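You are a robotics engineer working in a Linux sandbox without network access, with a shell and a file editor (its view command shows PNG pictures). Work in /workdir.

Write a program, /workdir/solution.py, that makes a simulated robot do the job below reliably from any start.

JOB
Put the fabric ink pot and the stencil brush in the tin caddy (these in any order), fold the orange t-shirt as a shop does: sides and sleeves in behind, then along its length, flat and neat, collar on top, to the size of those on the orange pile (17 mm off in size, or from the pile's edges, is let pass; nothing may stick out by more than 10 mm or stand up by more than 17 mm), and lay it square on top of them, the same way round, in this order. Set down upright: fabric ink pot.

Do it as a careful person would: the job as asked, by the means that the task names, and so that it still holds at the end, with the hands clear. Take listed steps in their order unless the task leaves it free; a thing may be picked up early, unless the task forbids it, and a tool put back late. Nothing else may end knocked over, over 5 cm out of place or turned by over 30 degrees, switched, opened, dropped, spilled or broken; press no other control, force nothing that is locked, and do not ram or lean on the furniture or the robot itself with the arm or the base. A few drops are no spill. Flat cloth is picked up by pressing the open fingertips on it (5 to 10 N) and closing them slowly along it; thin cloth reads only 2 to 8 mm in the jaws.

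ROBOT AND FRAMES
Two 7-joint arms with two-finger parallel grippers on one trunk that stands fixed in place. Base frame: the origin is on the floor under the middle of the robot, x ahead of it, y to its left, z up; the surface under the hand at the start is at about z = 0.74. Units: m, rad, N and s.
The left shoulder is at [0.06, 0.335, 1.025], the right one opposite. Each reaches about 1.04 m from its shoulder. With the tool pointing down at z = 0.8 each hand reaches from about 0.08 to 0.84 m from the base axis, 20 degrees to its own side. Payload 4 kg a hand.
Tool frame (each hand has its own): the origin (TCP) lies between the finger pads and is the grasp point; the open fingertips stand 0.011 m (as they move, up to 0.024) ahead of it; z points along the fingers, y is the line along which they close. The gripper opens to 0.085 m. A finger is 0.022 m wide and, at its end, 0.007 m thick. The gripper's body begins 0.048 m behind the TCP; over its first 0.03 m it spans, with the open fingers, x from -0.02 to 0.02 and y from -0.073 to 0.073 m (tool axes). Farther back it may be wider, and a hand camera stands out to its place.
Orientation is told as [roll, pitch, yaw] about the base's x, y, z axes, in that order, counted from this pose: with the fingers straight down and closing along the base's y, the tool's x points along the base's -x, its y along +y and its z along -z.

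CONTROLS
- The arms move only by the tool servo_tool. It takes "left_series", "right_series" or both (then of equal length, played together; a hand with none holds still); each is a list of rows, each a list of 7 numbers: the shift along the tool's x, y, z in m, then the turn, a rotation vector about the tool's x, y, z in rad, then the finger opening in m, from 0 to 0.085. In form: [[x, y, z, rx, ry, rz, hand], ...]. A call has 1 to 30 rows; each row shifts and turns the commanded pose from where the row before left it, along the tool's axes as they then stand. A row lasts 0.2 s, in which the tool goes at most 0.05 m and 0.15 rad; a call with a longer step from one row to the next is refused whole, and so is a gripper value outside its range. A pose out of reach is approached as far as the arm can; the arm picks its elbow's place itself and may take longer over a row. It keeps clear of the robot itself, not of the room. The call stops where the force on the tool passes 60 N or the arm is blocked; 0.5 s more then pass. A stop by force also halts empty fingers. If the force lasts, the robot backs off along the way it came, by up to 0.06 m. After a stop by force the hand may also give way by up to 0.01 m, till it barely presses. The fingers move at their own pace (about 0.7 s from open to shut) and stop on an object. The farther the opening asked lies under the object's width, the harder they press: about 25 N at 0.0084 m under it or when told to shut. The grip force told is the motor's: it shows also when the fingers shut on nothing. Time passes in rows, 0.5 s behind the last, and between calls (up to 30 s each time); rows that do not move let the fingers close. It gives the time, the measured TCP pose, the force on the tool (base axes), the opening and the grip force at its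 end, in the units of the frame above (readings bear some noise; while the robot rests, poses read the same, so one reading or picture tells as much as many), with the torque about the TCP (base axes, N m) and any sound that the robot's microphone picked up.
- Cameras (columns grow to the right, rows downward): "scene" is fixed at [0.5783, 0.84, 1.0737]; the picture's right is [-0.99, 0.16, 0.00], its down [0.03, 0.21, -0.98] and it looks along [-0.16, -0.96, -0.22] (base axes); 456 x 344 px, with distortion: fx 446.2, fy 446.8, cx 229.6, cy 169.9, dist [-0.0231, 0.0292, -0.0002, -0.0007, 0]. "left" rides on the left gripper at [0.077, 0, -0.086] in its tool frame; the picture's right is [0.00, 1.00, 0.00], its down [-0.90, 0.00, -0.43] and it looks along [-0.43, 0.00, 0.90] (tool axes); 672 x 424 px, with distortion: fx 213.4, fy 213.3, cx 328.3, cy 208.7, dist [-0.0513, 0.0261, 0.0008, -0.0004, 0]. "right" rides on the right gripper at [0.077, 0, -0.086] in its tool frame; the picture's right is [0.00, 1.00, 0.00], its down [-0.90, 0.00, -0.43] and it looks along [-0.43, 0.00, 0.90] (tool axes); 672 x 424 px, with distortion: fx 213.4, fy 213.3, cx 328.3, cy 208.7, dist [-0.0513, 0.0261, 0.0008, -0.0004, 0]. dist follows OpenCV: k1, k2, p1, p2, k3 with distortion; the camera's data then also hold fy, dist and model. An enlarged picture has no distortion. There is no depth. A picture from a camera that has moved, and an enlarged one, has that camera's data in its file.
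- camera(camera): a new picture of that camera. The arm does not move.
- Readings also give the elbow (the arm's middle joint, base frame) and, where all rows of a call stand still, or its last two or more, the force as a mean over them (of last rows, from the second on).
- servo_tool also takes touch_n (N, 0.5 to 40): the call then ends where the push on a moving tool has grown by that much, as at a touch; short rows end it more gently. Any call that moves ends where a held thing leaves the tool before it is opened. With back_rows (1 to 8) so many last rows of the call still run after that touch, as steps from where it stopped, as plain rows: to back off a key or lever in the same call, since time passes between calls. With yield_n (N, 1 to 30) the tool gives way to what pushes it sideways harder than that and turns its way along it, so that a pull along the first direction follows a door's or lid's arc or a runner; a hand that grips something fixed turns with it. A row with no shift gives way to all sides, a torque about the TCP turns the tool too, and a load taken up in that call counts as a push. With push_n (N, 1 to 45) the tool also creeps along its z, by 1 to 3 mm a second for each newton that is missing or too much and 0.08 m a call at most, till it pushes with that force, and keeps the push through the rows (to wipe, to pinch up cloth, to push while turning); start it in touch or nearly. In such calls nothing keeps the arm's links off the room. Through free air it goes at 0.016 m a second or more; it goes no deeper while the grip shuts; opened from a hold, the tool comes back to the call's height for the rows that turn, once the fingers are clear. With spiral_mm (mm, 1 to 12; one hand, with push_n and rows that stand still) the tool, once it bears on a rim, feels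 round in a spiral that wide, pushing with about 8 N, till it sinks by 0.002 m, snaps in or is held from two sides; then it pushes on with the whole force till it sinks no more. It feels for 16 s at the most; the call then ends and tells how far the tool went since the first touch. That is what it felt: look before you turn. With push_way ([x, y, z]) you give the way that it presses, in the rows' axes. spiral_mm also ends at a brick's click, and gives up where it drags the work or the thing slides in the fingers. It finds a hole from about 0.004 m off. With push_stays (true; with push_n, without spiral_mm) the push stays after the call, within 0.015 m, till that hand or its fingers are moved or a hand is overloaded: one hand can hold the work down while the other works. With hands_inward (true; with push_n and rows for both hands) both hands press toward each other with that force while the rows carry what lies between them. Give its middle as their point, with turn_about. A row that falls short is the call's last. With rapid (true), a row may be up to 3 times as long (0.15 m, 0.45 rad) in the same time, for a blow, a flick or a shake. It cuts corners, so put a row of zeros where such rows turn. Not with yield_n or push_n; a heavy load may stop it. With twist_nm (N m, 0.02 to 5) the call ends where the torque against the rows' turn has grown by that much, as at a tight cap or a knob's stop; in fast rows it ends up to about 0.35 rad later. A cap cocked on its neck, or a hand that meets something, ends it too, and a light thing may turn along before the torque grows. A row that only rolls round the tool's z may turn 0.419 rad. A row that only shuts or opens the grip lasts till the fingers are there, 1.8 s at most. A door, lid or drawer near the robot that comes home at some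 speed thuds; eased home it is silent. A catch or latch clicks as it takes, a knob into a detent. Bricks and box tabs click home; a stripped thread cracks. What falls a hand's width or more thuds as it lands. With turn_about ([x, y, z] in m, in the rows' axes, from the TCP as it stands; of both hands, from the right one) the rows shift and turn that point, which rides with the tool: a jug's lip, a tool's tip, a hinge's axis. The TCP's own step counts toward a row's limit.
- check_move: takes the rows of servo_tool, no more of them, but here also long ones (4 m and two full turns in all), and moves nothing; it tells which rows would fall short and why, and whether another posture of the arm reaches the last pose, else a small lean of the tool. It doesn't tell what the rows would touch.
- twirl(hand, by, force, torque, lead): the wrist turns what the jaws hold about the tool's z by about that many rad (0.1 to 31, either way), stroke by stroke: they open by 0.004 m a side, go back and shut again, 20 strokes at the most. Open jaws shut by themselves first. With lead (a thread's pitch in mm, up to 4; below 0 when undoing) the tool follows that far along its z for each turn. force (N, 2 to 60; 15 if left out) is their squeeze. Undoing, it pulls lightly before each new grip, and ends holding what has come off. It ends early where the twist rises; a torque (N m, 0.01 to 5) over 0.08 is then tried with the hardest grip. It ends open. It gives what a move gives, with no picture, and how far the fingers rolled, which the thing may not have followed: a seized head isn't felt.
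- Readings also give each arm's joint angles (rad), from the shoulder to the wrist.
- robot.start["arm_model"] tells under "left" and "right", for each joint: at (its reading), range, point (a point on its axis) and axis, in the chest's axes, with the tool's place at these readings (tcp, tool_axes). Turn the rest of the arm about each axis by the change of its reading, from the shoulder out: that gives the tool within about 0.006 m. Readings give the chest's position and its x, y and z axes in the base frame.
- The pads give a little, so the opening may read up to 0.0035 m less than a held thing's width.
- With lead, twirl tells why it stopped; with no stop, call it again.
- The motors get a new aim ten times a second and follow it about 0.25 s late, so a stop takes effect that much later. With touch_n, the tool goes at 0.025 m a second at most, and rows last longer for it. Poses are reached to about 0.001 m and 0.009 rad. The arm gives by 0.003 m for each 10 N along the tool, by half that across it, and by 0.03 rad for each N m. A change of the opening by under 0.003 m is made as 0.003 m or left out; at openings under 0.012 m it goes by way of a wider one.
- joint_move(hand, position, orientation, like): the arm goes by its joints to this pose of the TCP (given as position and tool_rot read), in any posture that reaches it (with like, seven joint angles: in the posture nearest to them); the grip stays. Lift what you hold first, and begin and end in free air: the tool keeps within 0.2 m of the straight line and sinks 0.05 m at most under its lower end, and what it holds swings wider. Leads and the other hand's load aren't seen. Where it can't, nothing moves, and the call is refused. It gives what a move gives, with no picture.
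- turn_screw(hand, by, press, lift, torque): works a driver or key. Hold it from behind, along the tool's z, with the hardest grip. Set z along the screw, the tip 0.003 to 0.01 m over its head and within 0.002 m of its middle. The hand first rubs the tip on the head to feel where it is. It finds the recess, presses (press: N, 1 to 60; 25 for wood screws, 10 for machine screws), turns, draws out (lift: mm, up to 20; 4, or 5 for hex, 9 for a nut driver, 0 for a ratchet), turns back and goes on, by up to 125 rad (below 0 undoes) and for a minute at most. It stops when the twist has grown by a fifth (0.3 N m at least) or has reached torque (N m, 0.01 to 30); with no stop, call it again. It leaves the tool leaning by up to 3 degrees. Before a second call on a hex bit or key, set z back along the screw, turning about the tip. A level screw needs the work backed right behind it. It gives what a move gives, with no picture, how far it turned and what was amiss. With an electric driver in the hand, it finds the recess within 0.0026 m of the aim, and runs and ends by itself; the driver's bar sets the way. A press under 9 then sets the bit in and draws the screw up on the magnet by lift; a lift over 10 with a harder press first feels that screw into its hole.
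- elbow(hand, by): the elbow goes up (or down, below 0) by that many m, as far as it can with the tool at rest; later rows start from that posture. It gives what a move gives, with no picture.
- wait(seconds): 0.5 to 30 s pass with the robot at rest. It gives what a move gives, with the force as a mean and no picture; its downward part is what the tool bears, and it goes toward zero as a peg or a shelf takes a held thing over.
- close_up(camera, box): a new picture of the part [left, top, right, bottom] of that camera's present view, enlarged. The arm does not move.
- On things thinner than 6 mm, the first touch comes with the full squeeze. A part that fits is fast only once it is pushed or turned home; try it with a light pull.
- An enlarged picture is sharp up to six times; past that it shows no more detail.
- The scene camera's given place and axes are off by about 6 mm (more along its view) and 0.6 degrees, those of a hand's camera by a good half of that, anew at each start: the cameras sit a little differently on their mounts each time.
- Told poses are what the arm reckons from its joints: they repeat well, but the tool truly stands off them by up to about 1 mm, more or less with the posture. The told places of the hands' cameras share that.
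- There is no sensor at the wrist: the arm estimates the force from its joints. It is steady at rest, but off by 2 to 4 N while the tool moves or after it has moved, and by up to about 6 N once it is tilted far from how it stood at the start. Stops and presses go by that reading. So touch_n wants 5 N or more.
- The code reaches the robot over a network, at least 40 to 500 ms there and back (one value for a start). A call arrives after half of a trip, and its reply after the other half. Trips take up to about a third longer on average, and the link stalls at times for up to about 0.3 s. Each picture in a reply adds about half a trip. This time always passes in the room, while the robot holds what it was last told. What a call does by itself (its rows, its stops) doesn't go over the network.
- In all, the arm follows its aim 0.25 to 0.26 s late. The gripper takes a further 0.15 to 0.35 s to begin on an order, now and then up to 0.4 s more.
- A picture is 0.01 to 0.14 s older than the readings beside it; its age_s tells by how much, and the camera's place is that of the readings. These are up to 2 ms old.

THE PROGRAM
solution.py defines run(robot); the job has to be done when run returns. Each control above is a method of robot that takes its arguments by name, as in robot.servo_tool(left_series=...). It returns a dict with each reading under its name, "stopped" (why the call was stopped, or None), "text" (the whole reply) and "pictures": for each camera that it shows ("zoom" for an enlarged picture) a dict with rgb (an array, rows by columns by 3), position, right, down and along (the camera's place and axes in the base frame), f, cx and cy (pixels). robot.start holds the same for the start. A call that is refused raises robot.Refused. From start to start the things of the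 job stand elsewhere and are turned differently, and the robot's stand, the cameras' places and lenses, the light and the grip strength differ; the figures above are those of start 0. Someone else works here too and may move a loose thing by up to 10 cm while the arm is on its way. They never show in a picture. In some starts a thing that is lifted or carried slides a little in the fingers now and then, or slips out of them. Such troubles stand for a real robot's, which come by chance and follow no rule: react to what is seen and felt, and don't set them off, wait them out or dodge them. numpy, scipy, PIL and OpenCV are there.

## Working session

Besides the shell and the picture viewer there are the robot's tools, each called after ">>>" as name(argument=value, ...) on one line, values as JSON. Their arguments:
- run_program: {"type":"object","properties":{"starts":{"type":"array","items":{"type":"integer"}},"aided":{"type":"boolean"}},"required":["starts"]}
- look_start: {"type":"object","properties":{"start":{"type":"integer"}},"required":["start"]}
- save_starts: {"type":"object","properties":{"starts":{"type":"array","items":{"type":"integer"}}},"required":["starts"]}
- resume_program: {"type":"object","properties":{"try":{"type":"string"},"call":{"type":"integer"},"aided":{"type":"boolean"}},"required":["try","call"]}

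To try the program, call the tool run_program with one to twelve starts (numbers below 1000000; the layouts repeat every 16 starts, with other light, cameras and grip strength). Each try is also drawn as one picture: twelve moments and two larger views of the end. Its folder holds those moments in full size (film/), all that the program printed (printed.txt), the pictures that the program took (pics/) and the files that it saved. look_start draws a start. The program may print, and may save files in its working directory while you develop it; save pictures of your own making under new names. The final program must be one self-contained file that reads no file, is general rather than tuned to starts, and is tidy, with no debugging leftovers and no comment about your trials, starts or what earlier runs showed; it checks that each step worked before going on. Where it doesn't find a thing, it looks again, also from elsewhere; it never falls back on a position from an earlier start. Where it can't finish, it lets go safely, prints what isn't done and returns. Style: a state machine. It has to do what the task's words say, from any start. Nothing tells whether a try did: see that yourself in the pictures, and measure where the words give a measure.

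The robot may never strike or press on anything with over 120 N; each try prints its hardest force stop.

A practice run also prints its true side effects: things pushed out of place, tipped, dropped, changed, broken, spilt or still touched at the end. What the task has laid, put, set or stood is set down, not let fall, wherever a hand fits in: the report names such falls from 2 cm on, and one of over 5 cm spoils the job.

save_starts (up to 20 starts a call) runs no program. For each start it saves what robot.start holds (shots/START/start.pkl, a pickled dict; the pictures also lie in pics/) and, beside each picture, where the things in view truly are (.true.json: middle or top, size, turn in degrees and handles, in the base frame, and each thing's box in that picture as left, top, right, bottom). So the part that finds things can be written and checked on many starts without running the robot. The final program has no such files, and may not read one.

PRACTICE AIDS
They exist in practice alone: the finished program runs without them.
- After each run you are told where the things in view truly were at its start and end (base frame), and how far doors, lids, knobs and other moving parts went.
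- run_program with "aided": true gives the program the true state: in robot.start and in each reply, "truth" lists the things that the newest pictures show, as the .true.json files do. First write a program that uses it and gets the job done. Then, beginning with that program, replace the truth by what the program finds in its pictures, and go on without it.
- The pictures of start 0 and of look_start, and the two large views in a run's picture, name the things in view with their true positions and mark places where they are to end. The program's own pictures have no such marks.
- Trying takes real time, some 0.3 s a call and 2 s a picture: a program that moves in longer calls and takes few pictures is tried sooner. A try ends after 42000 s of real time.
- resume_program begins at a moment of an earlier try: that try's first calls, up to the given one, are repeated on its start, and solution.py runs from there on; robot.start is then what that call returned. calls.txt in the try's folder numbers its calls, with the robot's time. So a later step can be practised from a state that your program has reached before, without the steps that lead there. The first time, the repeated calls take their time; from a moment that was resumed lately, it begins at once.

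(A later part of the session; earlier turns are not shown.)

```bash
cd /workdir; ls; wc -l src/*.py
```

```text
build.sh
dev
pics
runs
shots
solution.py
src
start0
tmp
   85 src/p1_base.py
  187 src/p2_view.py
  213 src/p3_find.py
  162 src/p4_arms.py
  456 src/p5_job.py
 1103 total
```

```bash
cd /workdir; cat src/p1_base.py src/p5_job.py
```

```text
"""Put the ink pot and the stencil brush in the caddy, fold the t-shirt and lay it on the pile.

The job is a state machine (class Job). All places come from the hand cameras.
Lengths are in metres. Angles are in degrees, except where the robot reads or is told them.
"""
from dataclasses import dataclass, replace
from typing import NamedTuple

import cv2
import numpy as np
from scipy.optimize import least_squares, minimize
from scipy.spatial import cKDTree
from scipy.spatial.transform import Rotation

HANDS = ("left", "right")
TABLE_Z = 0.74
CLOTH_Z = TABLE_Z + 0.005                    # top of the shirt as it lies open
OPEN = 0.085
TIP_AHEAD = 0.0225                           # fingertips ahead of the TCP, jaws nearly shut
FINGER_HALF_WIDTH = 0.011
CAMERA_IN_TOOL = np.array([0.077, 0.0, -0.086])
FINGERS_DOWN = np.diag([-1.0, 1.0, -1.0])    # tool axes at roll = pitch = yaw = 0
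UP = np.array([0.0, 0.0, 1.0])


class Trouble(Exception):
    """A step did not work."""


# ---------------------------------------------------------------- geometry

def about(axis, angle):
    return Rotation.from_euler(axis, angle, degrees=True).as_matrix()


def heading(angle):
    return about("z", angle)[:, 0]


def azimuth(vector):
    return float(np.degrees(np.arctan2(vector[1], vector[0])))


def wrap(angle, period=360.0):
    return (angle + period / 2) % period - period / 2


def hand_axes(turn=0.0, lean=0.0, tilt=0.0, flipped=False):
    """Tool axes with the fingers down and the camera on the side that `turn` points to.

    The hand leans back from that side by `lean` (about the line along which the jaws close) and
    sideways by `tilt`. `flipped` puts the camera on the side that the hand leans to.
    """
    spin = about("z", 0 if flipped else 180)
    return about("z", turn) @ about("x", tilt) @ about("y", -lean) @ spin @ FINGERS_DOWN


@dataclass(frozen=True)
class Frame:
    """A place and a direction on the table: u runs along the direction, v to the left of it."""
    x: float
    y: float
    yaw: float = 0.0

    def point(self, u=0.0, v=0.0, z=0.0):
        return np.array([self.x, self.y, z]) + about("z", self.yaw) @ [u, v, 0.0]

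    def moved(self, u=0.0, v=0.0, turn=0.0):
        x, y, _ = self.point(u, v)
        return Frame(x, y, self.yaw + turn)

    def local(self, points):
        return (np.asarray(points)[..., :2] - [self.x, self.y]) @ about("z", self.yaw)[:2, :2]

    def grid(self, us, vs, z):
        """Points of the base frame for all pairs of u (rows) and v (columns)."""
        axes = about("z", self.yaw)
        return self.point(z=z) + us[:, None, None] * axes[:, 0] + vs[None, :, None] * axes[:, 1]


def robust_line(s, t):
    """Offset and slope of the line t = offset + slope * s, with little regard for outliers."""
    fit = least_squares(lambda c: c[0] + c[1] * s - t, [np.median(t), 0.0], loss="soft_l1", f_scale=0.001)
    return fit.x


# ---------------------------------------------------------------- the job

OUTLOOKS = (                     # where the two cameras look to take in the whole table
    {"left": (0.655, 0.22), "right": (0.655, -0.17)},
    {"left": (0.62, 0.32), "right": (0.70, -0.1)},
    {"left": (0.70, 0.14), "right": (0.62, -0.26)},
)
RESTS = {"left": Aim(np.array([0.53, 0.48, TABLE_Z + 0.3]), hand_axes(), OPEN),
         "right": Aim(np.array([0.6, -0.37, TABLE_Z + 0.38]), hand_axes(), OPEN)}

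TRIES_PER_THING = 8
LOW_CARRY = 0.02                 # how high things are carried over the table
HIGH_CARRY = 0.044               # and over the caddy's rim
PILE_NAP = 0.006                 # a folded shirt bears this much above the level of its print

SIDE_PINCH = 0.04                # jaw opening that gathers the shirt's front and back
SIDE_PINCH_READS = 0.0026        # what the jaws read at least when they have both
MIDDLE_PINCH = 0.06              # the same for these and the folded-in sides under them
MIDDLE_PINCH_READS = 0.0048
HEM_INSET = 0.025                # from the hem to the one pinch of a side fold
COLLAR_INSET = 0.04              # from the collar's tips to the other
BEND_TAKES = 0.022               # of the shirt's length, where it is folded across
NARROWER = (0.0, 0.0)            # than the pile at the hem and at the collar, as the sides roll out while it hangs
SQUEEZE = 0.022                  # how far each hand comes in while the folded shirt hangs
SPREAD = {"left": 0.0476, "right": -0.06}


class Grip(NamedTuple):
    """How a hand takes a pot or brush; it leans about the line along which its jaws close."""
    hand: str
    turn: float
    lean: float

    def aim(self, thing, back=0.0, lift=0.0, opening=None):
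        axes = hand_axes(self.turn, self.lean)
        point = thing.point(thing.kind.hold)
        if not thing.upright:
            point = tips_at(np.r_[point[:2], TABLE_Z + 0.003], axes).position
        return {self.hand: Aim(point + lift * UP - back * axes[:, 2], axes, opening)}

    def carried(self, thing, place):
        """The grip and the thing, once the thing is at a frame's place and the hand turned as the frame."""
        frame = replace(place, yaw=thing.frame.yaw + place.yaw - self.turn)
        return self._replace(turn=place.yaw), replace(thing, frame=frame)


def side_hold(frame, half, u, v, z, turn, tilt=0.0, leans=(0.0, 0.0), opening=None, **more):
    """Both hands on a line along the shirt, `half` from its middle, the left at the collar's end."""
    yaw = frame.yaw + turn
    centre, along = frame.point(u, v, TABLE_Z + z), half * heading(yaw)
    return {"left": tips_at(centre + along, hand_axes(yaw, leans[0], tilt, flipped=True), opening),
            "right": tips_at(centre - along, hand_axes(yaw, leans[1], tilt), opening), **more}


def middle_hold(frame, z, tilt=0.0, squeeze=0.0, leans=(40.0, 12.0), opening=None, **more):
    """Both hands on a line across the shirt (the frame's v); `squeeze`, 0 to 1, brings them together.

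    Both lean to the left, the left one more, to clear each other and what stands right of the pile.
    """
    spread = {"left": SPREAD["left"] - SQUEEZE * squeeze, "right": SPREAD["right"] + SQUEEZE * squeeze}
    rise = {"left": 0.002 * squeeze, "right": 0.0}
    return {**{hand: tips_at(frame.point(v=spread[hand], z=z + rise[hand]), hand_axes(frame.yaw - 90, lean, tilt), opening)
               for hand, lean in zip(HANDS, leans)}, **more}


class Job:
    """Each state is a method that does one step, checks it and returns the next state."""

    def __init__(self, robot):
        self.arms = Arms(robot)
        self.to_fetch = [POT, BRUSH]
        self.to_do = ["fold the t-shirt", "lay it square on the pile"]
        self.tries = self.more_lean = 0
        self.shirt_at = self.shirt = self.pile = self.caddy = None
        self.thing = self.grip = self.floor = None
        self.laid_at = self.fold_line = self.crease = self.target = None

    def run(self):
        state = self.survey
        while state:
            try:
                state = state()
            except Trouble as trouble:
                state = self.recover(state, trouble)
        left = [f"put the {kind.name} in the caddy" for kind in self.to_fetch] + self.to_do
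        print("Not done: " + "; ".join(left) + "." if left else "The job is done.")

    def recover(self, state, trouble):
        """Lets go safely. A pot or brush is then looked for anew; other trouble ends the job."""
        print(f"{state.__name__}: {trouble}")
        try:
            self.let_go()
        except Trouble as further:
            print(f"let_go: {further}")
            return None
        return self.locate if self.pile and self.to_fetch and self.tries < TRIES_PER_THING else None

    def let_go(self):
        """Lowers what is held until it is borne, opens, and lifts the hands that are low."""
        arms = self.arms
        arms.call("wait", seconds=1.0)
        holding = [hand for hand in HANDS if arms.holds(hand)]
        if holding:
            drop = min(arms.aim(hand).position[2] for hand in holding) - TABLE_Z - TIP_AHEAD
            arms.feel({hand: Aim(arms.aim(hand).position - drop * UP) for hand in holding}, force=7)
        low = [hand for hand in HANDS if arms.aim(hand).position[2] < TABLE_Z + 0.14]
        if low or holding:
            self.open_and_withdraw(set(low + holding))

    def open_and_withdraw(self, hands):
        arms = self.arms
        arms.move({hand: Aim(opening=min(OPEN, max(arms.asked[hand], arms.width(hand) + 0.012))) for hand in hands})
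        arms.move({hand: Aim(arms.aim(hand).position - 0.11 * arms.aim(hand).axes[:, 2]) for hand in hands}, step=0.025)

    # -- looking

    def outlook(self, places):
        for hand in sorted(HANDS, key=lambda hand: self.arms.aim(hand).position[2]):
            self.arms.swing(hand, camera_over(places[hand], 0.53, lean=12))
        return [self.arms.look(hand) for hand in HANDS]

    def cloth_from_above(self, point, z=CLOTH_Z, **camera):
        """The outline of the cloth at a point; if it is not all seen, it is looked at from elsewhere."""
        for shift in (0.0, 0.025, -0.025):
            self.arms.move({"right": camera_over(point[:2] + [shift, -abs(shift)], **camera)})
            outline = self.arms.look("right").cloth_at(point, z)
            if outline is not None:
                return outline
        raise Trouble("the cloth is not wholly in view")

    def survey(self):
        """Finds the shirt, the pile and the caddy, and trues the cameras on the shirt."""
        arms = self.arms
        for places in OUTLOOKS:
            views = self.outlook(places)
            patches = [convex(outline) for outline, _ in views[1].cloth_outlines(CLOTH_Z) if area(outline) > 0.015]
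            self.caddy = find_caddy(views[1], Frame(*places["right"]), 0.35)
            if len(patches) >= 2 and self.caddy:
                break
        else:
            raise Trouble("the t-shirt, the pile and the caddy are not all found")
        self.shirt_at, pile_at = ((patch.min(0) + patch.max(0)) / 2 for patch in patches[:2])

        arms.swing("left", RESTS["left"])
        arms.move({"right": camera_over(self.shirt_at - [0.1, 0.05], 0.34, turn=-80)})
        views.append(arms.look("right"))
        arms.move(*({"right": camera_over(self.shirt_at - [0.08, 0], 0.34, turn)} for turn in (0, 90)))
        views.append(arms.look("right"))
        arms.mounts, disagreement = fit_mounts(views, patches[0])
        if disagreement > 0.0015:
            raise Trouble("the cameras' pictures do not agree")

        arms.swing("right", camera_over(pile_at + [0, 0.16], 0.38))
        aside = arms.look("right")
        arms.move({"right": camera_over(pile_at, 0.38)})
        level = height_of_cloth(arms.look("right"), aside, patches[1])
        outline = self.cloth_from_above(pile_at, level - 0.004, height=0.38)
        self.pile = measure_stack(outline, 0.0, level + PILE_NAP)
        return self.locate

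    # -- the pot and the brush

    def in_caddy(self, thing):
        return self.caddy.distance(thing.point()) < -CADDY_WALL - 0.008 and (thing.upright or thing.kind is not POT)

    def locate(self):
        kind = self.to_fetch[0]
        self.tries += 1
        for places in OUTLOOKS:
            self.thing = find_thing(kind, self.outlook(places), self.shirt_at, 0.55)
            if self.thing:
                return self.next_thing if self.in_caddy(self.thing) else self.approach
        raise Trouble(f"the {kind.name} is not found")

    def choose_grip(self):
        """The right hand, which reaches the caddy, if it reaches the thing too; else the left."""
        thing = self.thing
        if thing.kind is POT and not thing.upright:
            raise Trouble("the pot lies on its side")
        for hand in reversed(HANDS):
            facing = azimuth(thing.point() - self.arms.shoulder(hand))
            if not thing.upright:
                choices = [(wrap(thing.frame.yaw - facing, 180) + facing, 15)]
            elif self.pile.distance(thing.point()) < 0.1:
                choices = [(self.pile.frame.yaw + 90, 15)]
            else:
                choices = [(facing, lean) for lean in (15, 30, 40)]
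            for grip in (Grip(hand, *choice) for choice in choices):
                if all(self.arms.reaches(hand, grip.aim(thing, back, lift)[hand]) for back, lift in ((0.14, 0), (0, 0.03))):
                    return grip
        raise Trouble(f"the {thing.kind.name} is out of reach")

    def approach(self):
        """Comes near in two steps and looks at each, as the thing may have been moved."""
        arms, kind = self.arms, self.thing.kind
        for _ in range(4):
            self.grip = self.choose_grip()
            idle = next(hand for hand in HANDS if hand != self.grip.hand)
            arms.swing(idle, RESTS[idle], elbow_out=-5)
            arms.swing(self.grip.hand, self.grip.aim(self.thing, 0.14)[self.grip.hand], -20 if idle == "left" else 0)
            for back in (0.12, 0.06):
                arms.move(self.grip.aim(self.thing, back, opening=2 * kind.radius + 0.027))
                seen = find_thing(kind, [arms.look(self.grip.hand)], self.thing.point(), 0.13, self.thing.upright)
                if seen is None:
                    raise Trouble(f"the {kind.name} is not where it was")
                shift = np.linalg.norm(seen.point(kind.hold) - self.thing.point(kind.hold))
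                turn = 0.0 if seen.upright else wrap(seen.frame.yaw - self.thing.frame.yaw, 180)
                self.thing, self.grip = seen, self.grip._replace(turn=self.grip.turn + turn)
                if shift > 0.02 or abs(turn) > 20:
                    break
            else:
                return self.take
            arms.move({self.grip.hand: Aim(arms.aim(self.grip.hand).position + (0.14 - back) * UP)})
        raise Trouble(f"the {kind.name} does not stay in one place")

    def take(self):
        arms, hand, kind = self.arms, self.grip.hand, self.thing.kind
        arms.move(self.grip.aim(self.thing, back=0.055))
        if arms.feel(self.grip.aim(self.thing), force=10) > 0.008:
            raise Trouble(f"something is in the way at the {kind.name}")
        arms.move({**self.grip.aim(self.thing)}, jaws(2 * kind.radius - 0.012, [hand], rows=3))
        if abs(arms.width(hand) - 2 * kind.radius) > 0.007:
            raise Trouble(f"the jaws have not closed on the {kind.name}")
        return self.carry_to_caddy if hand == "right" else self.carry_across

    def carry(self, place, *lifts):
        """Takes the thing straight to a place, low unless the pile or the caddy is in the way."""
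        way = np.linspace(self.thing.point(), place.point(), 20)
        room = min(panel.distance(point) for panel in (self.pile, self.caddy) for point in way)
        lift = LOW_CARRY if room > self.thing.kind.radius + 0.008 else HIGH_CARRY
        start = self.grip.aim(self.thing, lift=lift)
        self.grip, self.thing = self.grip.carried(self.thing, place)
        self.arms.move(start, *(self.grip.aim(self.thing, lift=height) for height in (lift, *lifts)), step=0.03)
        if not self.arms.holds(self.grip.hand):
            raise Trouble(f"the {self.thing.kind.name} has slipped from the hand")

    def carry_across(self):
        """Brings the thing to the bare table beside the pile, where the right hand reaches it."""
        self.carry(self.pile.frame.moved(-0.02, self.pile.width / 2 + 0.049, turn=-25))
        self.floor = TABLE_Z
        return self.set_down

    def carry_to_caddy(self):
        beside = self.pile.frame.local(self.caddy.frame.point())[0] - 0.055, self.pile.width / 2 + 0.06
        self.carry(self.pile.frame.moved(*beside), HIGH_CARRY)
        self.caddy = find_caddy(self.arms.look("right"), self.caddy.frame, 0.11) or self.caddy
        if self.thing.kind is POT:
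            place = self.caddy.frame.moved(0.018, -0.034)
        elif self.thing.upright:
            place = self.caddy.frame.moved(0.022, 0.036)
        else:
            place = self.caddy.frame.moved(0.0, 0.031, turn=38)
        self.carry(place)
        self.floor = CADDY_FLOOR_Z
        return self.set_down

    def set_down(self):
        """Lowers the thing until it is borne and lets go of it; not if it is borne too high up."""
        below = self.grip.aim(self.thing, lift=self.floor - TABLE_Z - 0.005)
        if all(self.arms.feel(below, force) > 0.02 for force in (6, 9)):
            if self.floor == TABLE_Z:
                raise Trouble("something is in the way on the table")
            return self.carry_across
        self.open_and_withdraw([self.grip.hand])
        return self.check_caddy if self.floor > TABLE_Z else self.locate

    def check_caddy(self):
        self.arms.move({"right": camera_over(self.caddy.frame.point(), 0.3)})
        view = self.arms.look("right")
        seen = find_thing(self.thing.kind, [view], self.thing.point(), 0.04, self.thing.upright)
        return self.next_thing if seen and self.in_caddy(seen) else self.locate

    def next_thing(self):
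        self.to_fetch.pop(0)
        self.tries = 0
        return self.locate if self.to_fetch else self.pinch_first_side

    # -- the shirt

    def pinch(self, hold, height, opening, reads, force):
        """Presses the open fingertips on the cloth and shuts them, again where they catch too little.

        `hold` gives the station of both hands for a height over the table.
        """
        arms, hands = self.arms, HANDS
        for wider in (0.0, 0.006, 0.012):
            def only(z, **more):
                return {**{hand: hold(z)[hand]._replace(opening=opening + wider) for hand in hands}, **more}

            arms.move(only(height + 0.04), only(height, step=0.02))
            arms.press(jaws(opening + wider, hands, rows=2), jaws(0.0, hands, rows=3), force=force)
            hands = [hand for hand in hands if arms.width(hand) < reads]
            if not hands:
                return
            arms.move(jaws(opening, hands))
        raise Trouble("the fingers do not catch all the layers of the cloth")

    def check_held(self):
        if not all(self.arms.holds(hand) for hand in HANDS):
            raise Trouble("the cloth has slipped from a hand")

    def side_hold(self, frame, *station, **more):
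        return side_hold(frame, (self.shirt.length - HEM_INSET - COLLAR_INSET) / 2, *station, **more)

    def strip_shape(self):
        """The mean width of the shirt with its sides folded in, and the angle between its edges."""
        return self.pile.width - np.mean(NARROWER), np.degrees((NARROWER[1] - NARROWER[0]) / self.shirt.length)

    def pinch_first_side(self):
        """Pinches the line of the left fold at the hem and at the shoulder."""
        arms = self.arms
        arms.swing("left", RESTS["left"])
        point, camera = self.shirt_at - [0, 0.06], {"height": 0.55, "lean": 15}
        arms.swing("right", camera_over(point, **camera))
        self.shirt = measure_shirt(self.cloth_from_above(point, **camera))
        if self.shirt is None or abs(wrap(self.shirt.frame.yaw - self.pile.frame.yaw)) > 30:
            raise Trouble("the t-shirt does not lie open with its collar away from the robot")
        width, taper = self.strip_shape()
        self.fold_line = self.shirt.frame.moved((HEM_INSET - COLLAR_INSET) / 2, width / 2 + 0.001, -taper / 2)

        def hold(z):
            return self.side_hold(self.fold_line, 0, 0, z, 0, leans=(25 + self.more_lean, 10 + self.more_lean))

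        while self.more_lean < 10 and not arms.reaches("left", hold(0.11)["left"]):
            self.more_lean += 5
        arms.swing("right", RESTS["right"])
        arms.swing("left", hold(0.11)["left"], elbow_out=30)
        arms.swing("right", hold(0.11)["right"], elbow_out=5)
        self.pinch(hold, 0.007, SIDE_PINCH, SIDE_PINCH_READS, force=7)
        return self.fold_first_side

    def fold_first_side(self):
        """Hangs the shirt from that line, turns it crosswise and lays it face up on its folded-in side."""
        hem = self.shirt.foot

        def hold(u, v, z, turn=90, tilt=-10, leans=(10, 0), **more):
            return self.side_hold(hem, u, v, z, turn, tilt, leans, **more)

        rising = [hold(*station, np.add(leans, self.more_lean)) for *station, leans in (
            (0.205, 0.035, 0.14, 12, 0, (25, 10)), (0.195, 0.02, 0.2, 28, -6, (22, 10)),
            (0.185, 0.005, 0.26, 45, -12, (20, 10)), (0.185, 0.0, 0.31, 60, -21, (18, 8)),
            (0.185, -0.005, 0.36, 75, -30, (15, 5)))]
        self.arms.move(*rising, hold(0.265, -0.01, 0.375, tilt=-40), hold(0.375, -0.01, 0.36, tilt=-40), step=0.03)
        self.check_held()
        self.arms.move(hold(0.355, -0.01, 0.345, tilt=-40), hold(0.065, -0.01, 0.055, tilt=-18), hold(0.025, -0.01, 0.017), step=0.028)
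        self.arms.move(jaws(0.022), hold(0.015, -0.01, 0.07, step=0.02), hold(0.08, 0.03, 0.2, tilt=0),
                       {"left": hold(0.08, 0.16, 0.26, tilt=0, opening=OPEN)["left"]})
        self.laid_at = hem.moved(0.11, -0.01, turn=90)
        return self.pinch_second_side

    def pinch_second_side(self):
        """Pinches the line that lies the pile's width beyond the first fold."""
        outline = self.cloth_from_above(self.laid_at.point(v=-0.06), height=0.47, lean=12)
        offset, slope = side_line(outline, self.laid_at, 1, (-0.18, 0.16))
        edge = self.laid_at.moved(v=offset, turn=np.degrees(slope))
        u, v = edge.local(outline).T
        hem = np.median(u[(u < -0.1) & (v < -0.02) & (v > -self.pile.width)])
        if abs(slope) > 0.1 or v.max() > 0.02 or abs(u.max() - hem - self.shirt.length) > 0.03:
            raise Trouble("the first side is not folded in neatly")
        width, taper = self.strip_shape()
        self.fold_line = edge.moved(hem + (self.shirt.length + HEM_INSET - COLLAR_INSET) / 2, 0.001 - width, taper)

        def hold(z):
            return self.side_hold(self.fold_line, 0, 0, z, 0)

        self.arms.move({"right": hold(0.2)["right"]}, hold(0.12))
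        self.pinch(hold, 0.007, SIDE_PINCH, SIDE_PINCH_READS, force=7)
        return self.fold_second_side

    def fold_second_side(self):
        """Lifts that line until the side hangs free, and lays it back with the side drawn under."""
        def hold(v, z, tilt=0, u=0, **more):
            return self.side_hold(self.fold_line, u, v, z, 0, tilt, **more)

        self.arms.move(hold(0.05, 0.11), hold(0.13, 0.16), hold(0.18, 0.165), hold(0.165, 0.15),
                       hold(0.04, 0.045, 10), hold(0.005, 0.017, 12), step=0.023)
        self.check_held()
        self.arms.move(jaws(0.022), hold(-0.005, 0.07, 12, step=0.02), hold(0.09, 0.2, u=0.04),
                       {"left": hold(0.11, 0.26, u=0.17, opening=OPEN)["left"]})
        self.laid_at = self.fold_line.moved(v=self.pile.width / 2)
        return self.pinch_middle

    def pinch_middle(self):
        """Pinches all the layers of the strip on the line where it is to be folded across."""
        arms = self.arms
        strip = measure_strip(self.cloth_from_above(self.laid_at.point(), CLOTH_Z + 0.005, height=0.34), self.laid_at.yaw)
        if abs(strip.width - self.strip_shape()[0]) > 0.02 or abs(strip.length - self.shirt.length) > 0.03:
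            raise Trouble("the sides are not folded in neatly")
        self.crease = strip.foot.moved(u=self.shirt.length - self.pile.length - BEND_TAKES)

        def hold(z):
            return middle_hold(self.crease, TABLE_Z + z)

        left = arms.aim("left")
        arms.move({"left": Aim(axes=about("z", 90) @ left.axes), "right": Aim(self.crease.point(-0.14, -0.06, TABLE_Z + 0.22))})
        for hand, aside, elbow_out in (("left", 0.14, 25), ("right", -0.14, 15)):
            aim = hold(0.14)[hand]
            arms.swing(hand, aim._replace(position=aim.position + aside * heading(self.crease.yaw)), elbow_out)
        arms.move({**jaws(MIDDLE_PINCH, rows=4)}, hold(0.11))
        self.pinch(hold, 0.011, MIDDLE_PINCH, MIDDLE_PINCH_READS, force=8)
        return self.hang_over_pile

    def hang_over_pile(self):
        """Lifts the strip, so that its halves hang back to back, and turns it collar side away."""
        start, end = self.crease, self.pile.frame.moved(u=0.12)
        turn = wrap(end.yaw - start.yaw)
        stations = []
        for x_share, y_share, turned, height, tilt, squeeze in (
                (0.0, 0.0, 0.06, 0.12, 0, 0.2), (0.0, 0.0, 0.22, 0.18, 2, 0.6), (0.0, 0.03, 0.4, 0.235, 5, 1.0),
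                (0.08, 0.05, 0.61, 0.27, 10, 1.0), (0.2, 0.21, 0.82, 0.29, 15, 1.0), (0.52, 0.56, 1.0, 0.295, 22, 1.0)):
            frame = Frame(start.x + x_share * (end.x - start.x), start.y + y_share * (end.y - start.y), start.yaw + turned * turn)
            leans = (40 + 8 * min(1.0, 1.5 * squeeze), 12 - 9 * squeeze)
            stations.append(middle_hold(frame, TABLE_Z + height, tilt, squeeze, leans))
        self.target = self.pile.frame
        self.arms.move(*stations, self.over_pile(0.12, 0.248, 32, 1.0, (48, 3)))
        self.check_held()
        return self.lay_on_pile

    def over_pile(self, u, height, tilt, squeeze=0.0, leans=(43, 12), **more):
        return middle_hold(self.target.moved(u=u), self.pile.top + height, tilt, squeeze, leans, **more)

    def lay_on_pile(self):
        """Lets the open end down at the pile's far end and draws the fold to its near end."""
        fold = 0.0165 - self.pile.length / 2
        self.arms.move(self.over_pile(0.12, 0.218, 32, 1.0, (48, 3)), self.over_pile(0.064, 0.163, 24, 0.8, (46, 5)),
                       self.over_pile(fold + 0.025, 0.043, 17, 0.1), self.over_pile(fold, 0.02, 15), step=0.028)
        self.check_held()
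        return self.release

    def release(self):
        """Lets go, and pats down the fold where it was pinched."""
        fold = 0.0165 - self.pile.length / 2

        def pat(height, **more):
            return self.over_pile(fold + 0.008, height, 10, -0.012 / SQUEEZE, (48, 21), opening=0.02, **more)

        self.arms.move(jaws(0.03), self.over_pile(fold - 0.023, 0.073, 15, step=0.02), pat(0.073), pat(0.023, step=0.02))
        self.arms.press(jaws(0.02, rows=2), force=10)
        self.arms.move(pat(0.08))
        self.to_do.remove("fold the t-shirt")
        return self.inspect

    def inspect(self):
        """With the hands clear, measures the folded shirt against the pile under it."""
        self.arms.move({"left": tips_at(self.pile.frame.point(-0.04, 0.45, TABLE_Z + 0.22), hand_axes(-90, 25), OPEN),
                        "right": camera_over(self.pile.frame.point(), 0.36, turn=-90)})
        outline = self.cloth_from_above(self.pile.frame.point(), self.pile.top + 0.012, height=0.41)
        if max(self.pile.distance(point) for point in convex(outline)) > 0.017:
            raise Trouble("the t-shirt stands out over the pile")
        self.to_do.remove("lay it square on the pile")
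        return None


def run(robot):
    Job(robot).run()
```

```bash
cd /workdir; cat src/p4_arms.py; cat dev/hook.py; cat dev/x1.py; cat build.sh
```

```text
# ---------------------------------------------------------------- the arms

class Aim(NamedTuple):
    """Where a hand is to go; what is None stays as it is."""
    position: np.ndarray = None
    axes: np.ndarray = None
    opening: float = None


def tips_at(point, axes, opening=None):
    """The aim that brings the fingertips to a point; a leaning finger's lower corner to its level."""
    corner = FINGER_HALF_WIDTH * abs(axes[2, 0])
    return Aim(point + corner * UP - TIP_AHEAD * axes[:, 2], axes, opening)


def camera_over(point, height, turn=0.0, lean=5.5):
    """The aim that centres the part of a hand's picture that is clear of the fingers on a point.

    With the usual lean the camera then stands right over the point; with more it stands back.
    """
    axes = hand_axes(turn, lean)
    back = height * (np.tan(np.radians(19.5 + lean)) - np.tan(np.radians(30.5 - lean))) / 2
    camera = np.array([point[0], point[1], TABLE_Z + height]) - back * heading(turn)
    return Aim(camera - axes @ CAMERA_IN_TOOL, axes, OPEN)


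def jaws(opening, hands=HANDS, rows=1):
    return {**{hand: Aim(opening=opening) for hand in hands}, "rows": rows}


class Arms:
    """Moves the hands through stations: dicts of an Aim for each hand, and maybe "step" or "rows"."""

    def __init__(self, robot):
        self.robot = robot
        self.readings = dict(robot.start)
        self.asked = {hand: min(OPEN, robot.start[hand + "_grip_width"]) for hand in HANDS}
        self.mounts = {hand: np.zeros(6) for hand in HANDS}

    def call(self, control, **arguments):
        try:
            reply = getattr(self.robot, control)(**arguments)
        except self.robot.Refused as refusal:
            raise Trouble(f"{control} was refused: {refusal}") from refusal
        self.readings.update(reply)
        return reply

    def aim(self, hand):
        """The hand as it stands."""
        axes = Rotation.from_euler("xyz", self.readings[hand + "_tool_rot"]).as_matrix() @ FINGERS_DOWN
        return Aim(np.array(self.readings[hand + "_position"], float), axes, self.asked[hand])

    def width(self, hand):
        return self.readings[hand + "_grip_width"]

    def holds(self, hand):
        return self.width(hand) > self.asked[hand] + 0.002

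    def look(self, hand):
        picture = self.call("camera", camera=hand)["pictures"][hand]
        return View(hand, picture, self.width(hand), self.mounts[hand])

    def poses_through(self, stations, step):
        """For each row, the aims of the hands that the stations name."""
        now = {hand: self.aim(hand) for hand in HANDS if any(hand in station for station in stations)}
        poses = []
        for station in stations:
            goal = {hand: Aim(*(old if new is None else new for old, new in zip(aim, station.get(hand, Aim()))))
                    for hand, aim in now.items()}
            turns = {hand: Rotation.from_matrix(now[hand].axes.T @ goal[hand].axes).as_rotvec() for hand in now}
            needs = [np.linalg.norm(goal[hand].position - now[hand].position) / station.get("step", step) for hand in now]
            needs += [np.linalg.norm(turn) / 0.13 for turn in turns.values()]
            count = max(station.get("rows", 1), int(np.ceil(max(needs) - 1e-6)))
            for share in np.arange(1, count + 1) / count:
                poses.append({hand: Aim(aim.position + share * (goal[hand].position - aim.position),
                                        aim.axes @ Rotation.from_rotvec(share * turns[hand]).as_matrix(),
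                                        aim.opening + share * (goal[hand].opening - aim.opening))
                              for hand, aim in now.items()})
            now = goal
        return poses

    def play(self, poses, **options):
        """Sends the poses as rows. Returns why the robot stopped, or None."""
        last = {hand: self.aim(hand) for hand in poses[0]}
        for first in range(0, len(poses), 30):
            series = {hand + "_series": [] for hand in last}
            for pose in poses[first:first + 30]:
                for hand, aim in pose.items():
                    shift = last[hand].axes.T @ (aim.position - last[hand].position)
                    turn = Rotation.from_matrix(last[hand].axes.T @ aim.axes).as_rotvec()
                    self.asked[hand] = float(np.clip(aim.opening, 0.0, OPEN))
                    series[hand + "_series"].append([*shift.tolist(), *turn.tolist(), self.asked[hand]])
                    last[hand] = aim
            stopped = self.call("servo_tool", **series, **options)["stopped"]
            if stopped:
                return stopped
        return None

    def miss(self, pose):
        return max(np.linalg.norm(self.aim(hand).position - aim.position) for hand, aim in pose.items())

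    def move(self, *stations, step=0.04):
        """Goes through the stations and comes to rest at the last."""
        poses = self.poses_through((*stations, {"rows": 2}), step)
        stopped = self.play(poses)
        if stopped or self.miss(poses[-1]) > 0.015:
            raise Trouble(stopped or "a hand did not get where it was sent")

    def feel(self, station, force):
        """Goes slowly toward a station until a hand touches something. Returns the way that is left."""
        poses = self.poses_through([station], 0.005)
        self.play(poses, touch_n=force)
        return self.miss(poses[-1])

    def press(self, *stations, force):
        stopped = self.play(self.poses_through(stations, 0.04), push_n=force)
        if stopped:
            raise Trouble(stopped)

    def forward(self, hand, angles):
        """The TCP, the tool's axes and a point on each joint, at these joint angles."""
        model = self.robot.start["arm_model"][hand]
        axes, shift, joints = np.eye(3), np.array(self.robot.start["chest position"], float), []
        for angle, at, point, axis in zip(angles, model["at"], np.array(model["point"]), np.array(model["axis"])):
            joints.append(axes @ point + shift)
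            turn = cv2.Rodrigues(axis * (angle - at))[0]
            shift, axes = shift + axes @ (point - turn @ point), axes @ turn
        return axes @ model["tcp"] + shift, axes @ np.array(model["tool_axes"]).T, np.array(joints)

    def shoulder(self, hand):
        return self.forward(hand, self.readings[hand + "_joint angles"])[2][1]

    def reaches(self, hand, aim):
        """Whether the wrist can stand where this aim needs it with the elbow still bent."""
        tcp, _, joints = self.forward(hand, self.readings[hand + "_joint angles"])
        shoulder, elbow, wrist = joints[[1, 3, 5]]
        needed = aim.position - np.linalg.norm(tcp - wrist) * aim.axes[:, 2]
        return np.linalg.norm(needed - shoulder) < np.linalg.norm(elbow - shoulder) + np.linalg.norm(wrist - elbow) - 0.03

    def swing(self, hand, aim, elbow_out=0.0):
        """Goes to an aim by the joints, in the elbow-up posture, swivelled outward by `elbow_out`."""
        if self.miss({hand: aim}) < 0.002:
            return
        swivel = np.radians(elbow_out if hand == "left" else -elbow_out)

        def error(angles):
            tcp, axes, joints = self.forward(hand, angles)
            reach = (joints[5] - joints[1]) / np.linalg.norm(joints[5] - joints[1])
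            side = np.cross(UP, reach) / np.linalg.norm(np.cross(UP, reach))
            elbow = joints[3] - joints[1]
            return np.r_[tcp - aim.position, 0.3 * cv2.Rodrigues(axes.T @ aim.axes)[0].ravel(),
                         0.1 * (np.arctan2(elbow @ side, elbow @ np.cross(reach, side)) - swivel)]

        limits = [-3, -2.1, -3, 0.05, -3, 0.02, -6], [3, 2.1, 3, 2.5, 3, 2.0, 6]
        like = wrap(least_squares(error, [0, 0.7, 0, 1.4, 0, 1.0, 0], bounds=limits, max_nfev=60).x, 2 * np.pi)
        orientation = Rotation.from_matrix(aim.axes @ FINGERS_DOWN).as_euler("xyz")
        stopped = self.call("joint_move", hand=hand, position=aim.position.tolist(),
                            orientation=orientation.tolist(), like=like.tolist())["stopped"]
        if stopped or self.miss({hand: aim}) > 0.015:
            raise Trouble(stopped or "a hand did not get where it was sent")



# ======================= dev hook
import time as _t, pickle as _pk
_T0=_t.time(); _N=[0]; STOP_AT=None; SHOTS=True
def LOG(*a): open('log.txt','a').write(' '.join(map(str,a))+'\n')
np.set_printoptions(precision=4,suppress=True,linewidth=200)
_call=Arms.call
def _logged(s,control,**k):
    _N[0]+=1
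    try: r=_call(s,control,**k)
    except Trouble as e: LOG('   REFUSED',e); raise
    d=s.readings; hs=[h for h in HANDS if h+'_series' in k or k.get('hand')==h]
    LOG(f"  [{_N[0]}] t={d['clock']:.1f} {control} {k.get('camera','')}",{a:k[a] for a in('touch_n','push_n') if a in k} or '',(r.get('stopped') or '')[:100])
    for h in hs: LOG('      ',h[0],np.round(d[h+'_position'],4),'F',d[h+'_wrist_force'],'w',d[h+'_grip_width'],'el',np.round(d[h+'_elbow'],2),'q',np.round(d[h+'_joint angles'],1))
    for l in r['text'].split('\n'):
        if 'reach' in l or 'sound' in l or 'short' in l: LOG('       !!',l[:200])
    return r
Arms.call=_logged
def TRUE(job,name,top=False):
    L=[t for t in job.arms.readings.get('truth') or [] if t['name']==name]
    return L[0] if L else None
def ZOOM(job,lo,hi,cam='scene'):
    p=job.arms.robot.start['pictures'][cam]; d=np.array([[x,y,z] for x in(lo[0],hi[0]) for y in(lo[1],hi[1]) for z in(lo[2],hi[2])])-p['position']; z=d@p['along']
    u=p['f']*(d@p['right'])/z+p['cx']; v=p['f']*(d@p['down'])/z+p['cy']; H,W=p['rgb'].shape[:2]
    job.arms.call('close_up',camera=cam,box=[int(max(0,u.min()-10)),int(max(0,v.min()-10)),int(min(W,u.max()+10)),int(min(H,v.max()+10))])
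def _fmt(x):
    if isinstance(x,Frame): return f'({x.x:.4f},{x.y:.4f},{x.yaw:.1f})'
    if isinstance(x,Panel): return f'{_fmt(x.frame)} {x.length:.4f}x{x.width:.4f} top {x.top:.3f}'
    if isinstance(x,Thing): return f'{x.kind.name} {_fmt(x.frame)} up={x.upright}'
    return str(x)
def _spy(name):
    f=globals()[name]
    def g(*a,**k):
        r=f(*a,**k); LOG('    =',name,_fmt(r)); return r
    globals()[name]=g
for _n in ('measure_shirt','measure_strip','measure_stack','find_caddy','find_thing','height_of_cloth','fit_mounts'): _spy(_n)
def SHIRT(job,tag):
    t=TRUE(job,'orange t-shirt')
    if t: LOG('    TRUTH',tag,{k:t[k] for k in('corners','top_z','own_corners','neck') if k in t})
def _wrap(name):
    f=getattr(Job,name)
    def g(s):
        LOG(f'STATE {name} call={_N[0]} real={_t.time()-_T0:.0f}')
        if name==STOP_AT: return None
        if name=='take':
            t=TRUE(s,s.thing.kind.name); LOG('    TAKE',_fmt(s.thing),s.grip,t and (t['centre'],t['yaw']))
        if SHOTS and name in('lay_on_pile','inspect'):
            c=s.pile.frame.point(z=0.74)
            ZOOM(s,c+([0,-0.1,0.02] if name=='lay_on_pile' else [-0.15,-0.13,0]),c+([0.25,0.1,0.3] if name=='lay_on_pile' else [0.15,0.13,0.11]))
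        r=f(s)
        if name in('pinch_first_side','pinch_second_side','pinch_middle'): LOG('    PINCH',name,s.arms.width('left'),s.arms.width('right'))
        if name in('pinch_second_side','pinch_middle','inspect'): SHIRT(s,name)
        return r
    g.__name__=name; setattr(Job,name,g)
for _n in STATES if 'STATES' in globals() else ('survey locate approach take carry_across carry_to_caddy set_down check_caddy next_thing pinch_first_side fold_first_side pinch_second_side fold_second_side pinch_middle hang_over_pile lay_on_pile release inspect').split(): _wrap(_n)
import os as _os
def TICKET(name):
    for i in range(99):
        try: _os.mkdir(f'/workdir/tmp/tickets/{name}_{i}'); return i
        except FileExistsError: pass
import re as _re
def START(): return int(_re.search(r'start(\d+)',_os.getcwd()).group(1))
def RESUME(robot,run,holding=True):
    s=open(f'/workdir/runs/{run}_start{START()}/log.txt').read(); job=Job(robot)
    a=_re.findall(r'array\(\[(.*?)\]\)',s[s.index('= fit_mounts'):],_re.S)[:2]
    job.arms.mounts=dict(zip(HANDS,[np.array([float(v) for v in x.split(',')]) for x in a]))
    def panel(n):
        v=[float(x) for x in _re.findall(n+r' \((\S+),(\S+),(\S+)\) (\S+)x(\S+) top (\S+)',s)[0]]; return Panel(Frame(*v[:3]),*v[3:])
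    job.pile=panel('measure_stack'); job.shirt=panel('measure_shirt'); job.target=job.pile.frame; job.to_fetch=[]
    if holding: job.arms.asked={h:0.0 for h in HANDS}
    return job
VAR=[((0.004,0.004),0.0476,(0.016,0.022,0.016)),((0.004,0.016),0.0476,(0.016,0.008,0.016)),((0.012,0.02),0.0476,(0.008,0.016,0.008)),
     ((0.004,0.004),0.056,(0.016,0.022,0.016)),((0.004,0.016),0.056,(0.016,0.008,0.016)),((0.012,0.02),0.052,(0.008,0.016,0.008))]
def _lay(s):
    global SQUEEZE
    fold=0.0165-s.pile.length/2; c=s.pile.frame.point(z=0.74)
    for k,SQUEEZE in enumerate(V[2]):
        if k: s.arms.move(s.over_pile(fold+0.025,0.043,17,0.1),s.over_pile(0.044,0.163,24,0.8,(46,5)),s.over_pile(0.10,0.248,30,1.0,(48,3)),{'rows':3},step=0.03)
        way=[s.over_pile(0.12,0.218,32,1.0,(48,3)),s.over_pile(0.064,0.163,24,0.8,(46,5)),s.over_pile(fold+0.025,0.043,17,0.1),s.over_pile(fold,0.02,15)]
        if k==0:
            for w in way[:2]:
                s.arms.move(w,step=0.028); ZOOM(s,c+[-0.05,-0.1,0.02],c+[0.25,0.1,0.3])
            way=way[2:]
        s.arms.move(*way,step=0.028)
        s.arms.look('left'); s.arms.look('right'); s.arms.call('camera',camera='scene'); SHIRT(s,f'lay{k}')
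    return s.release
_lay.__name__='lay_on_pile'; Job.lay_on_pile=_lay; _wrap('lay_on_pile')
def run(robot):
    global V,NARROWER,SQUEEZE
    LOG('cwd',_os.getcwd())
    try: i=TICKET('x1')
    except Exception as e: LOG(e); i=int(abs(robot.start['left_position'][0])*1e4)
    V=VAR[i%len(VAR)]; LOG('VAR',i,V); NARROWER=V[0]; SPREAD['left']=V[1]; SQUEEZE=V[2][0]
    Job(robot).run()
#!/bin/sh
# build.sh [dev]: solution.py from src/ (with the logging hook if "dev")
cd /workdir; cat src/p1_base.py src/p2_view.py src/p3_find.py src/p4_arms.py src/p5_job.py > tmp/final.py
if [ "$1" = dev ]; then cat tmp/final.py dev/hook.py $2 > solution.py; else cp tmp/final.py solution.py; fi
```

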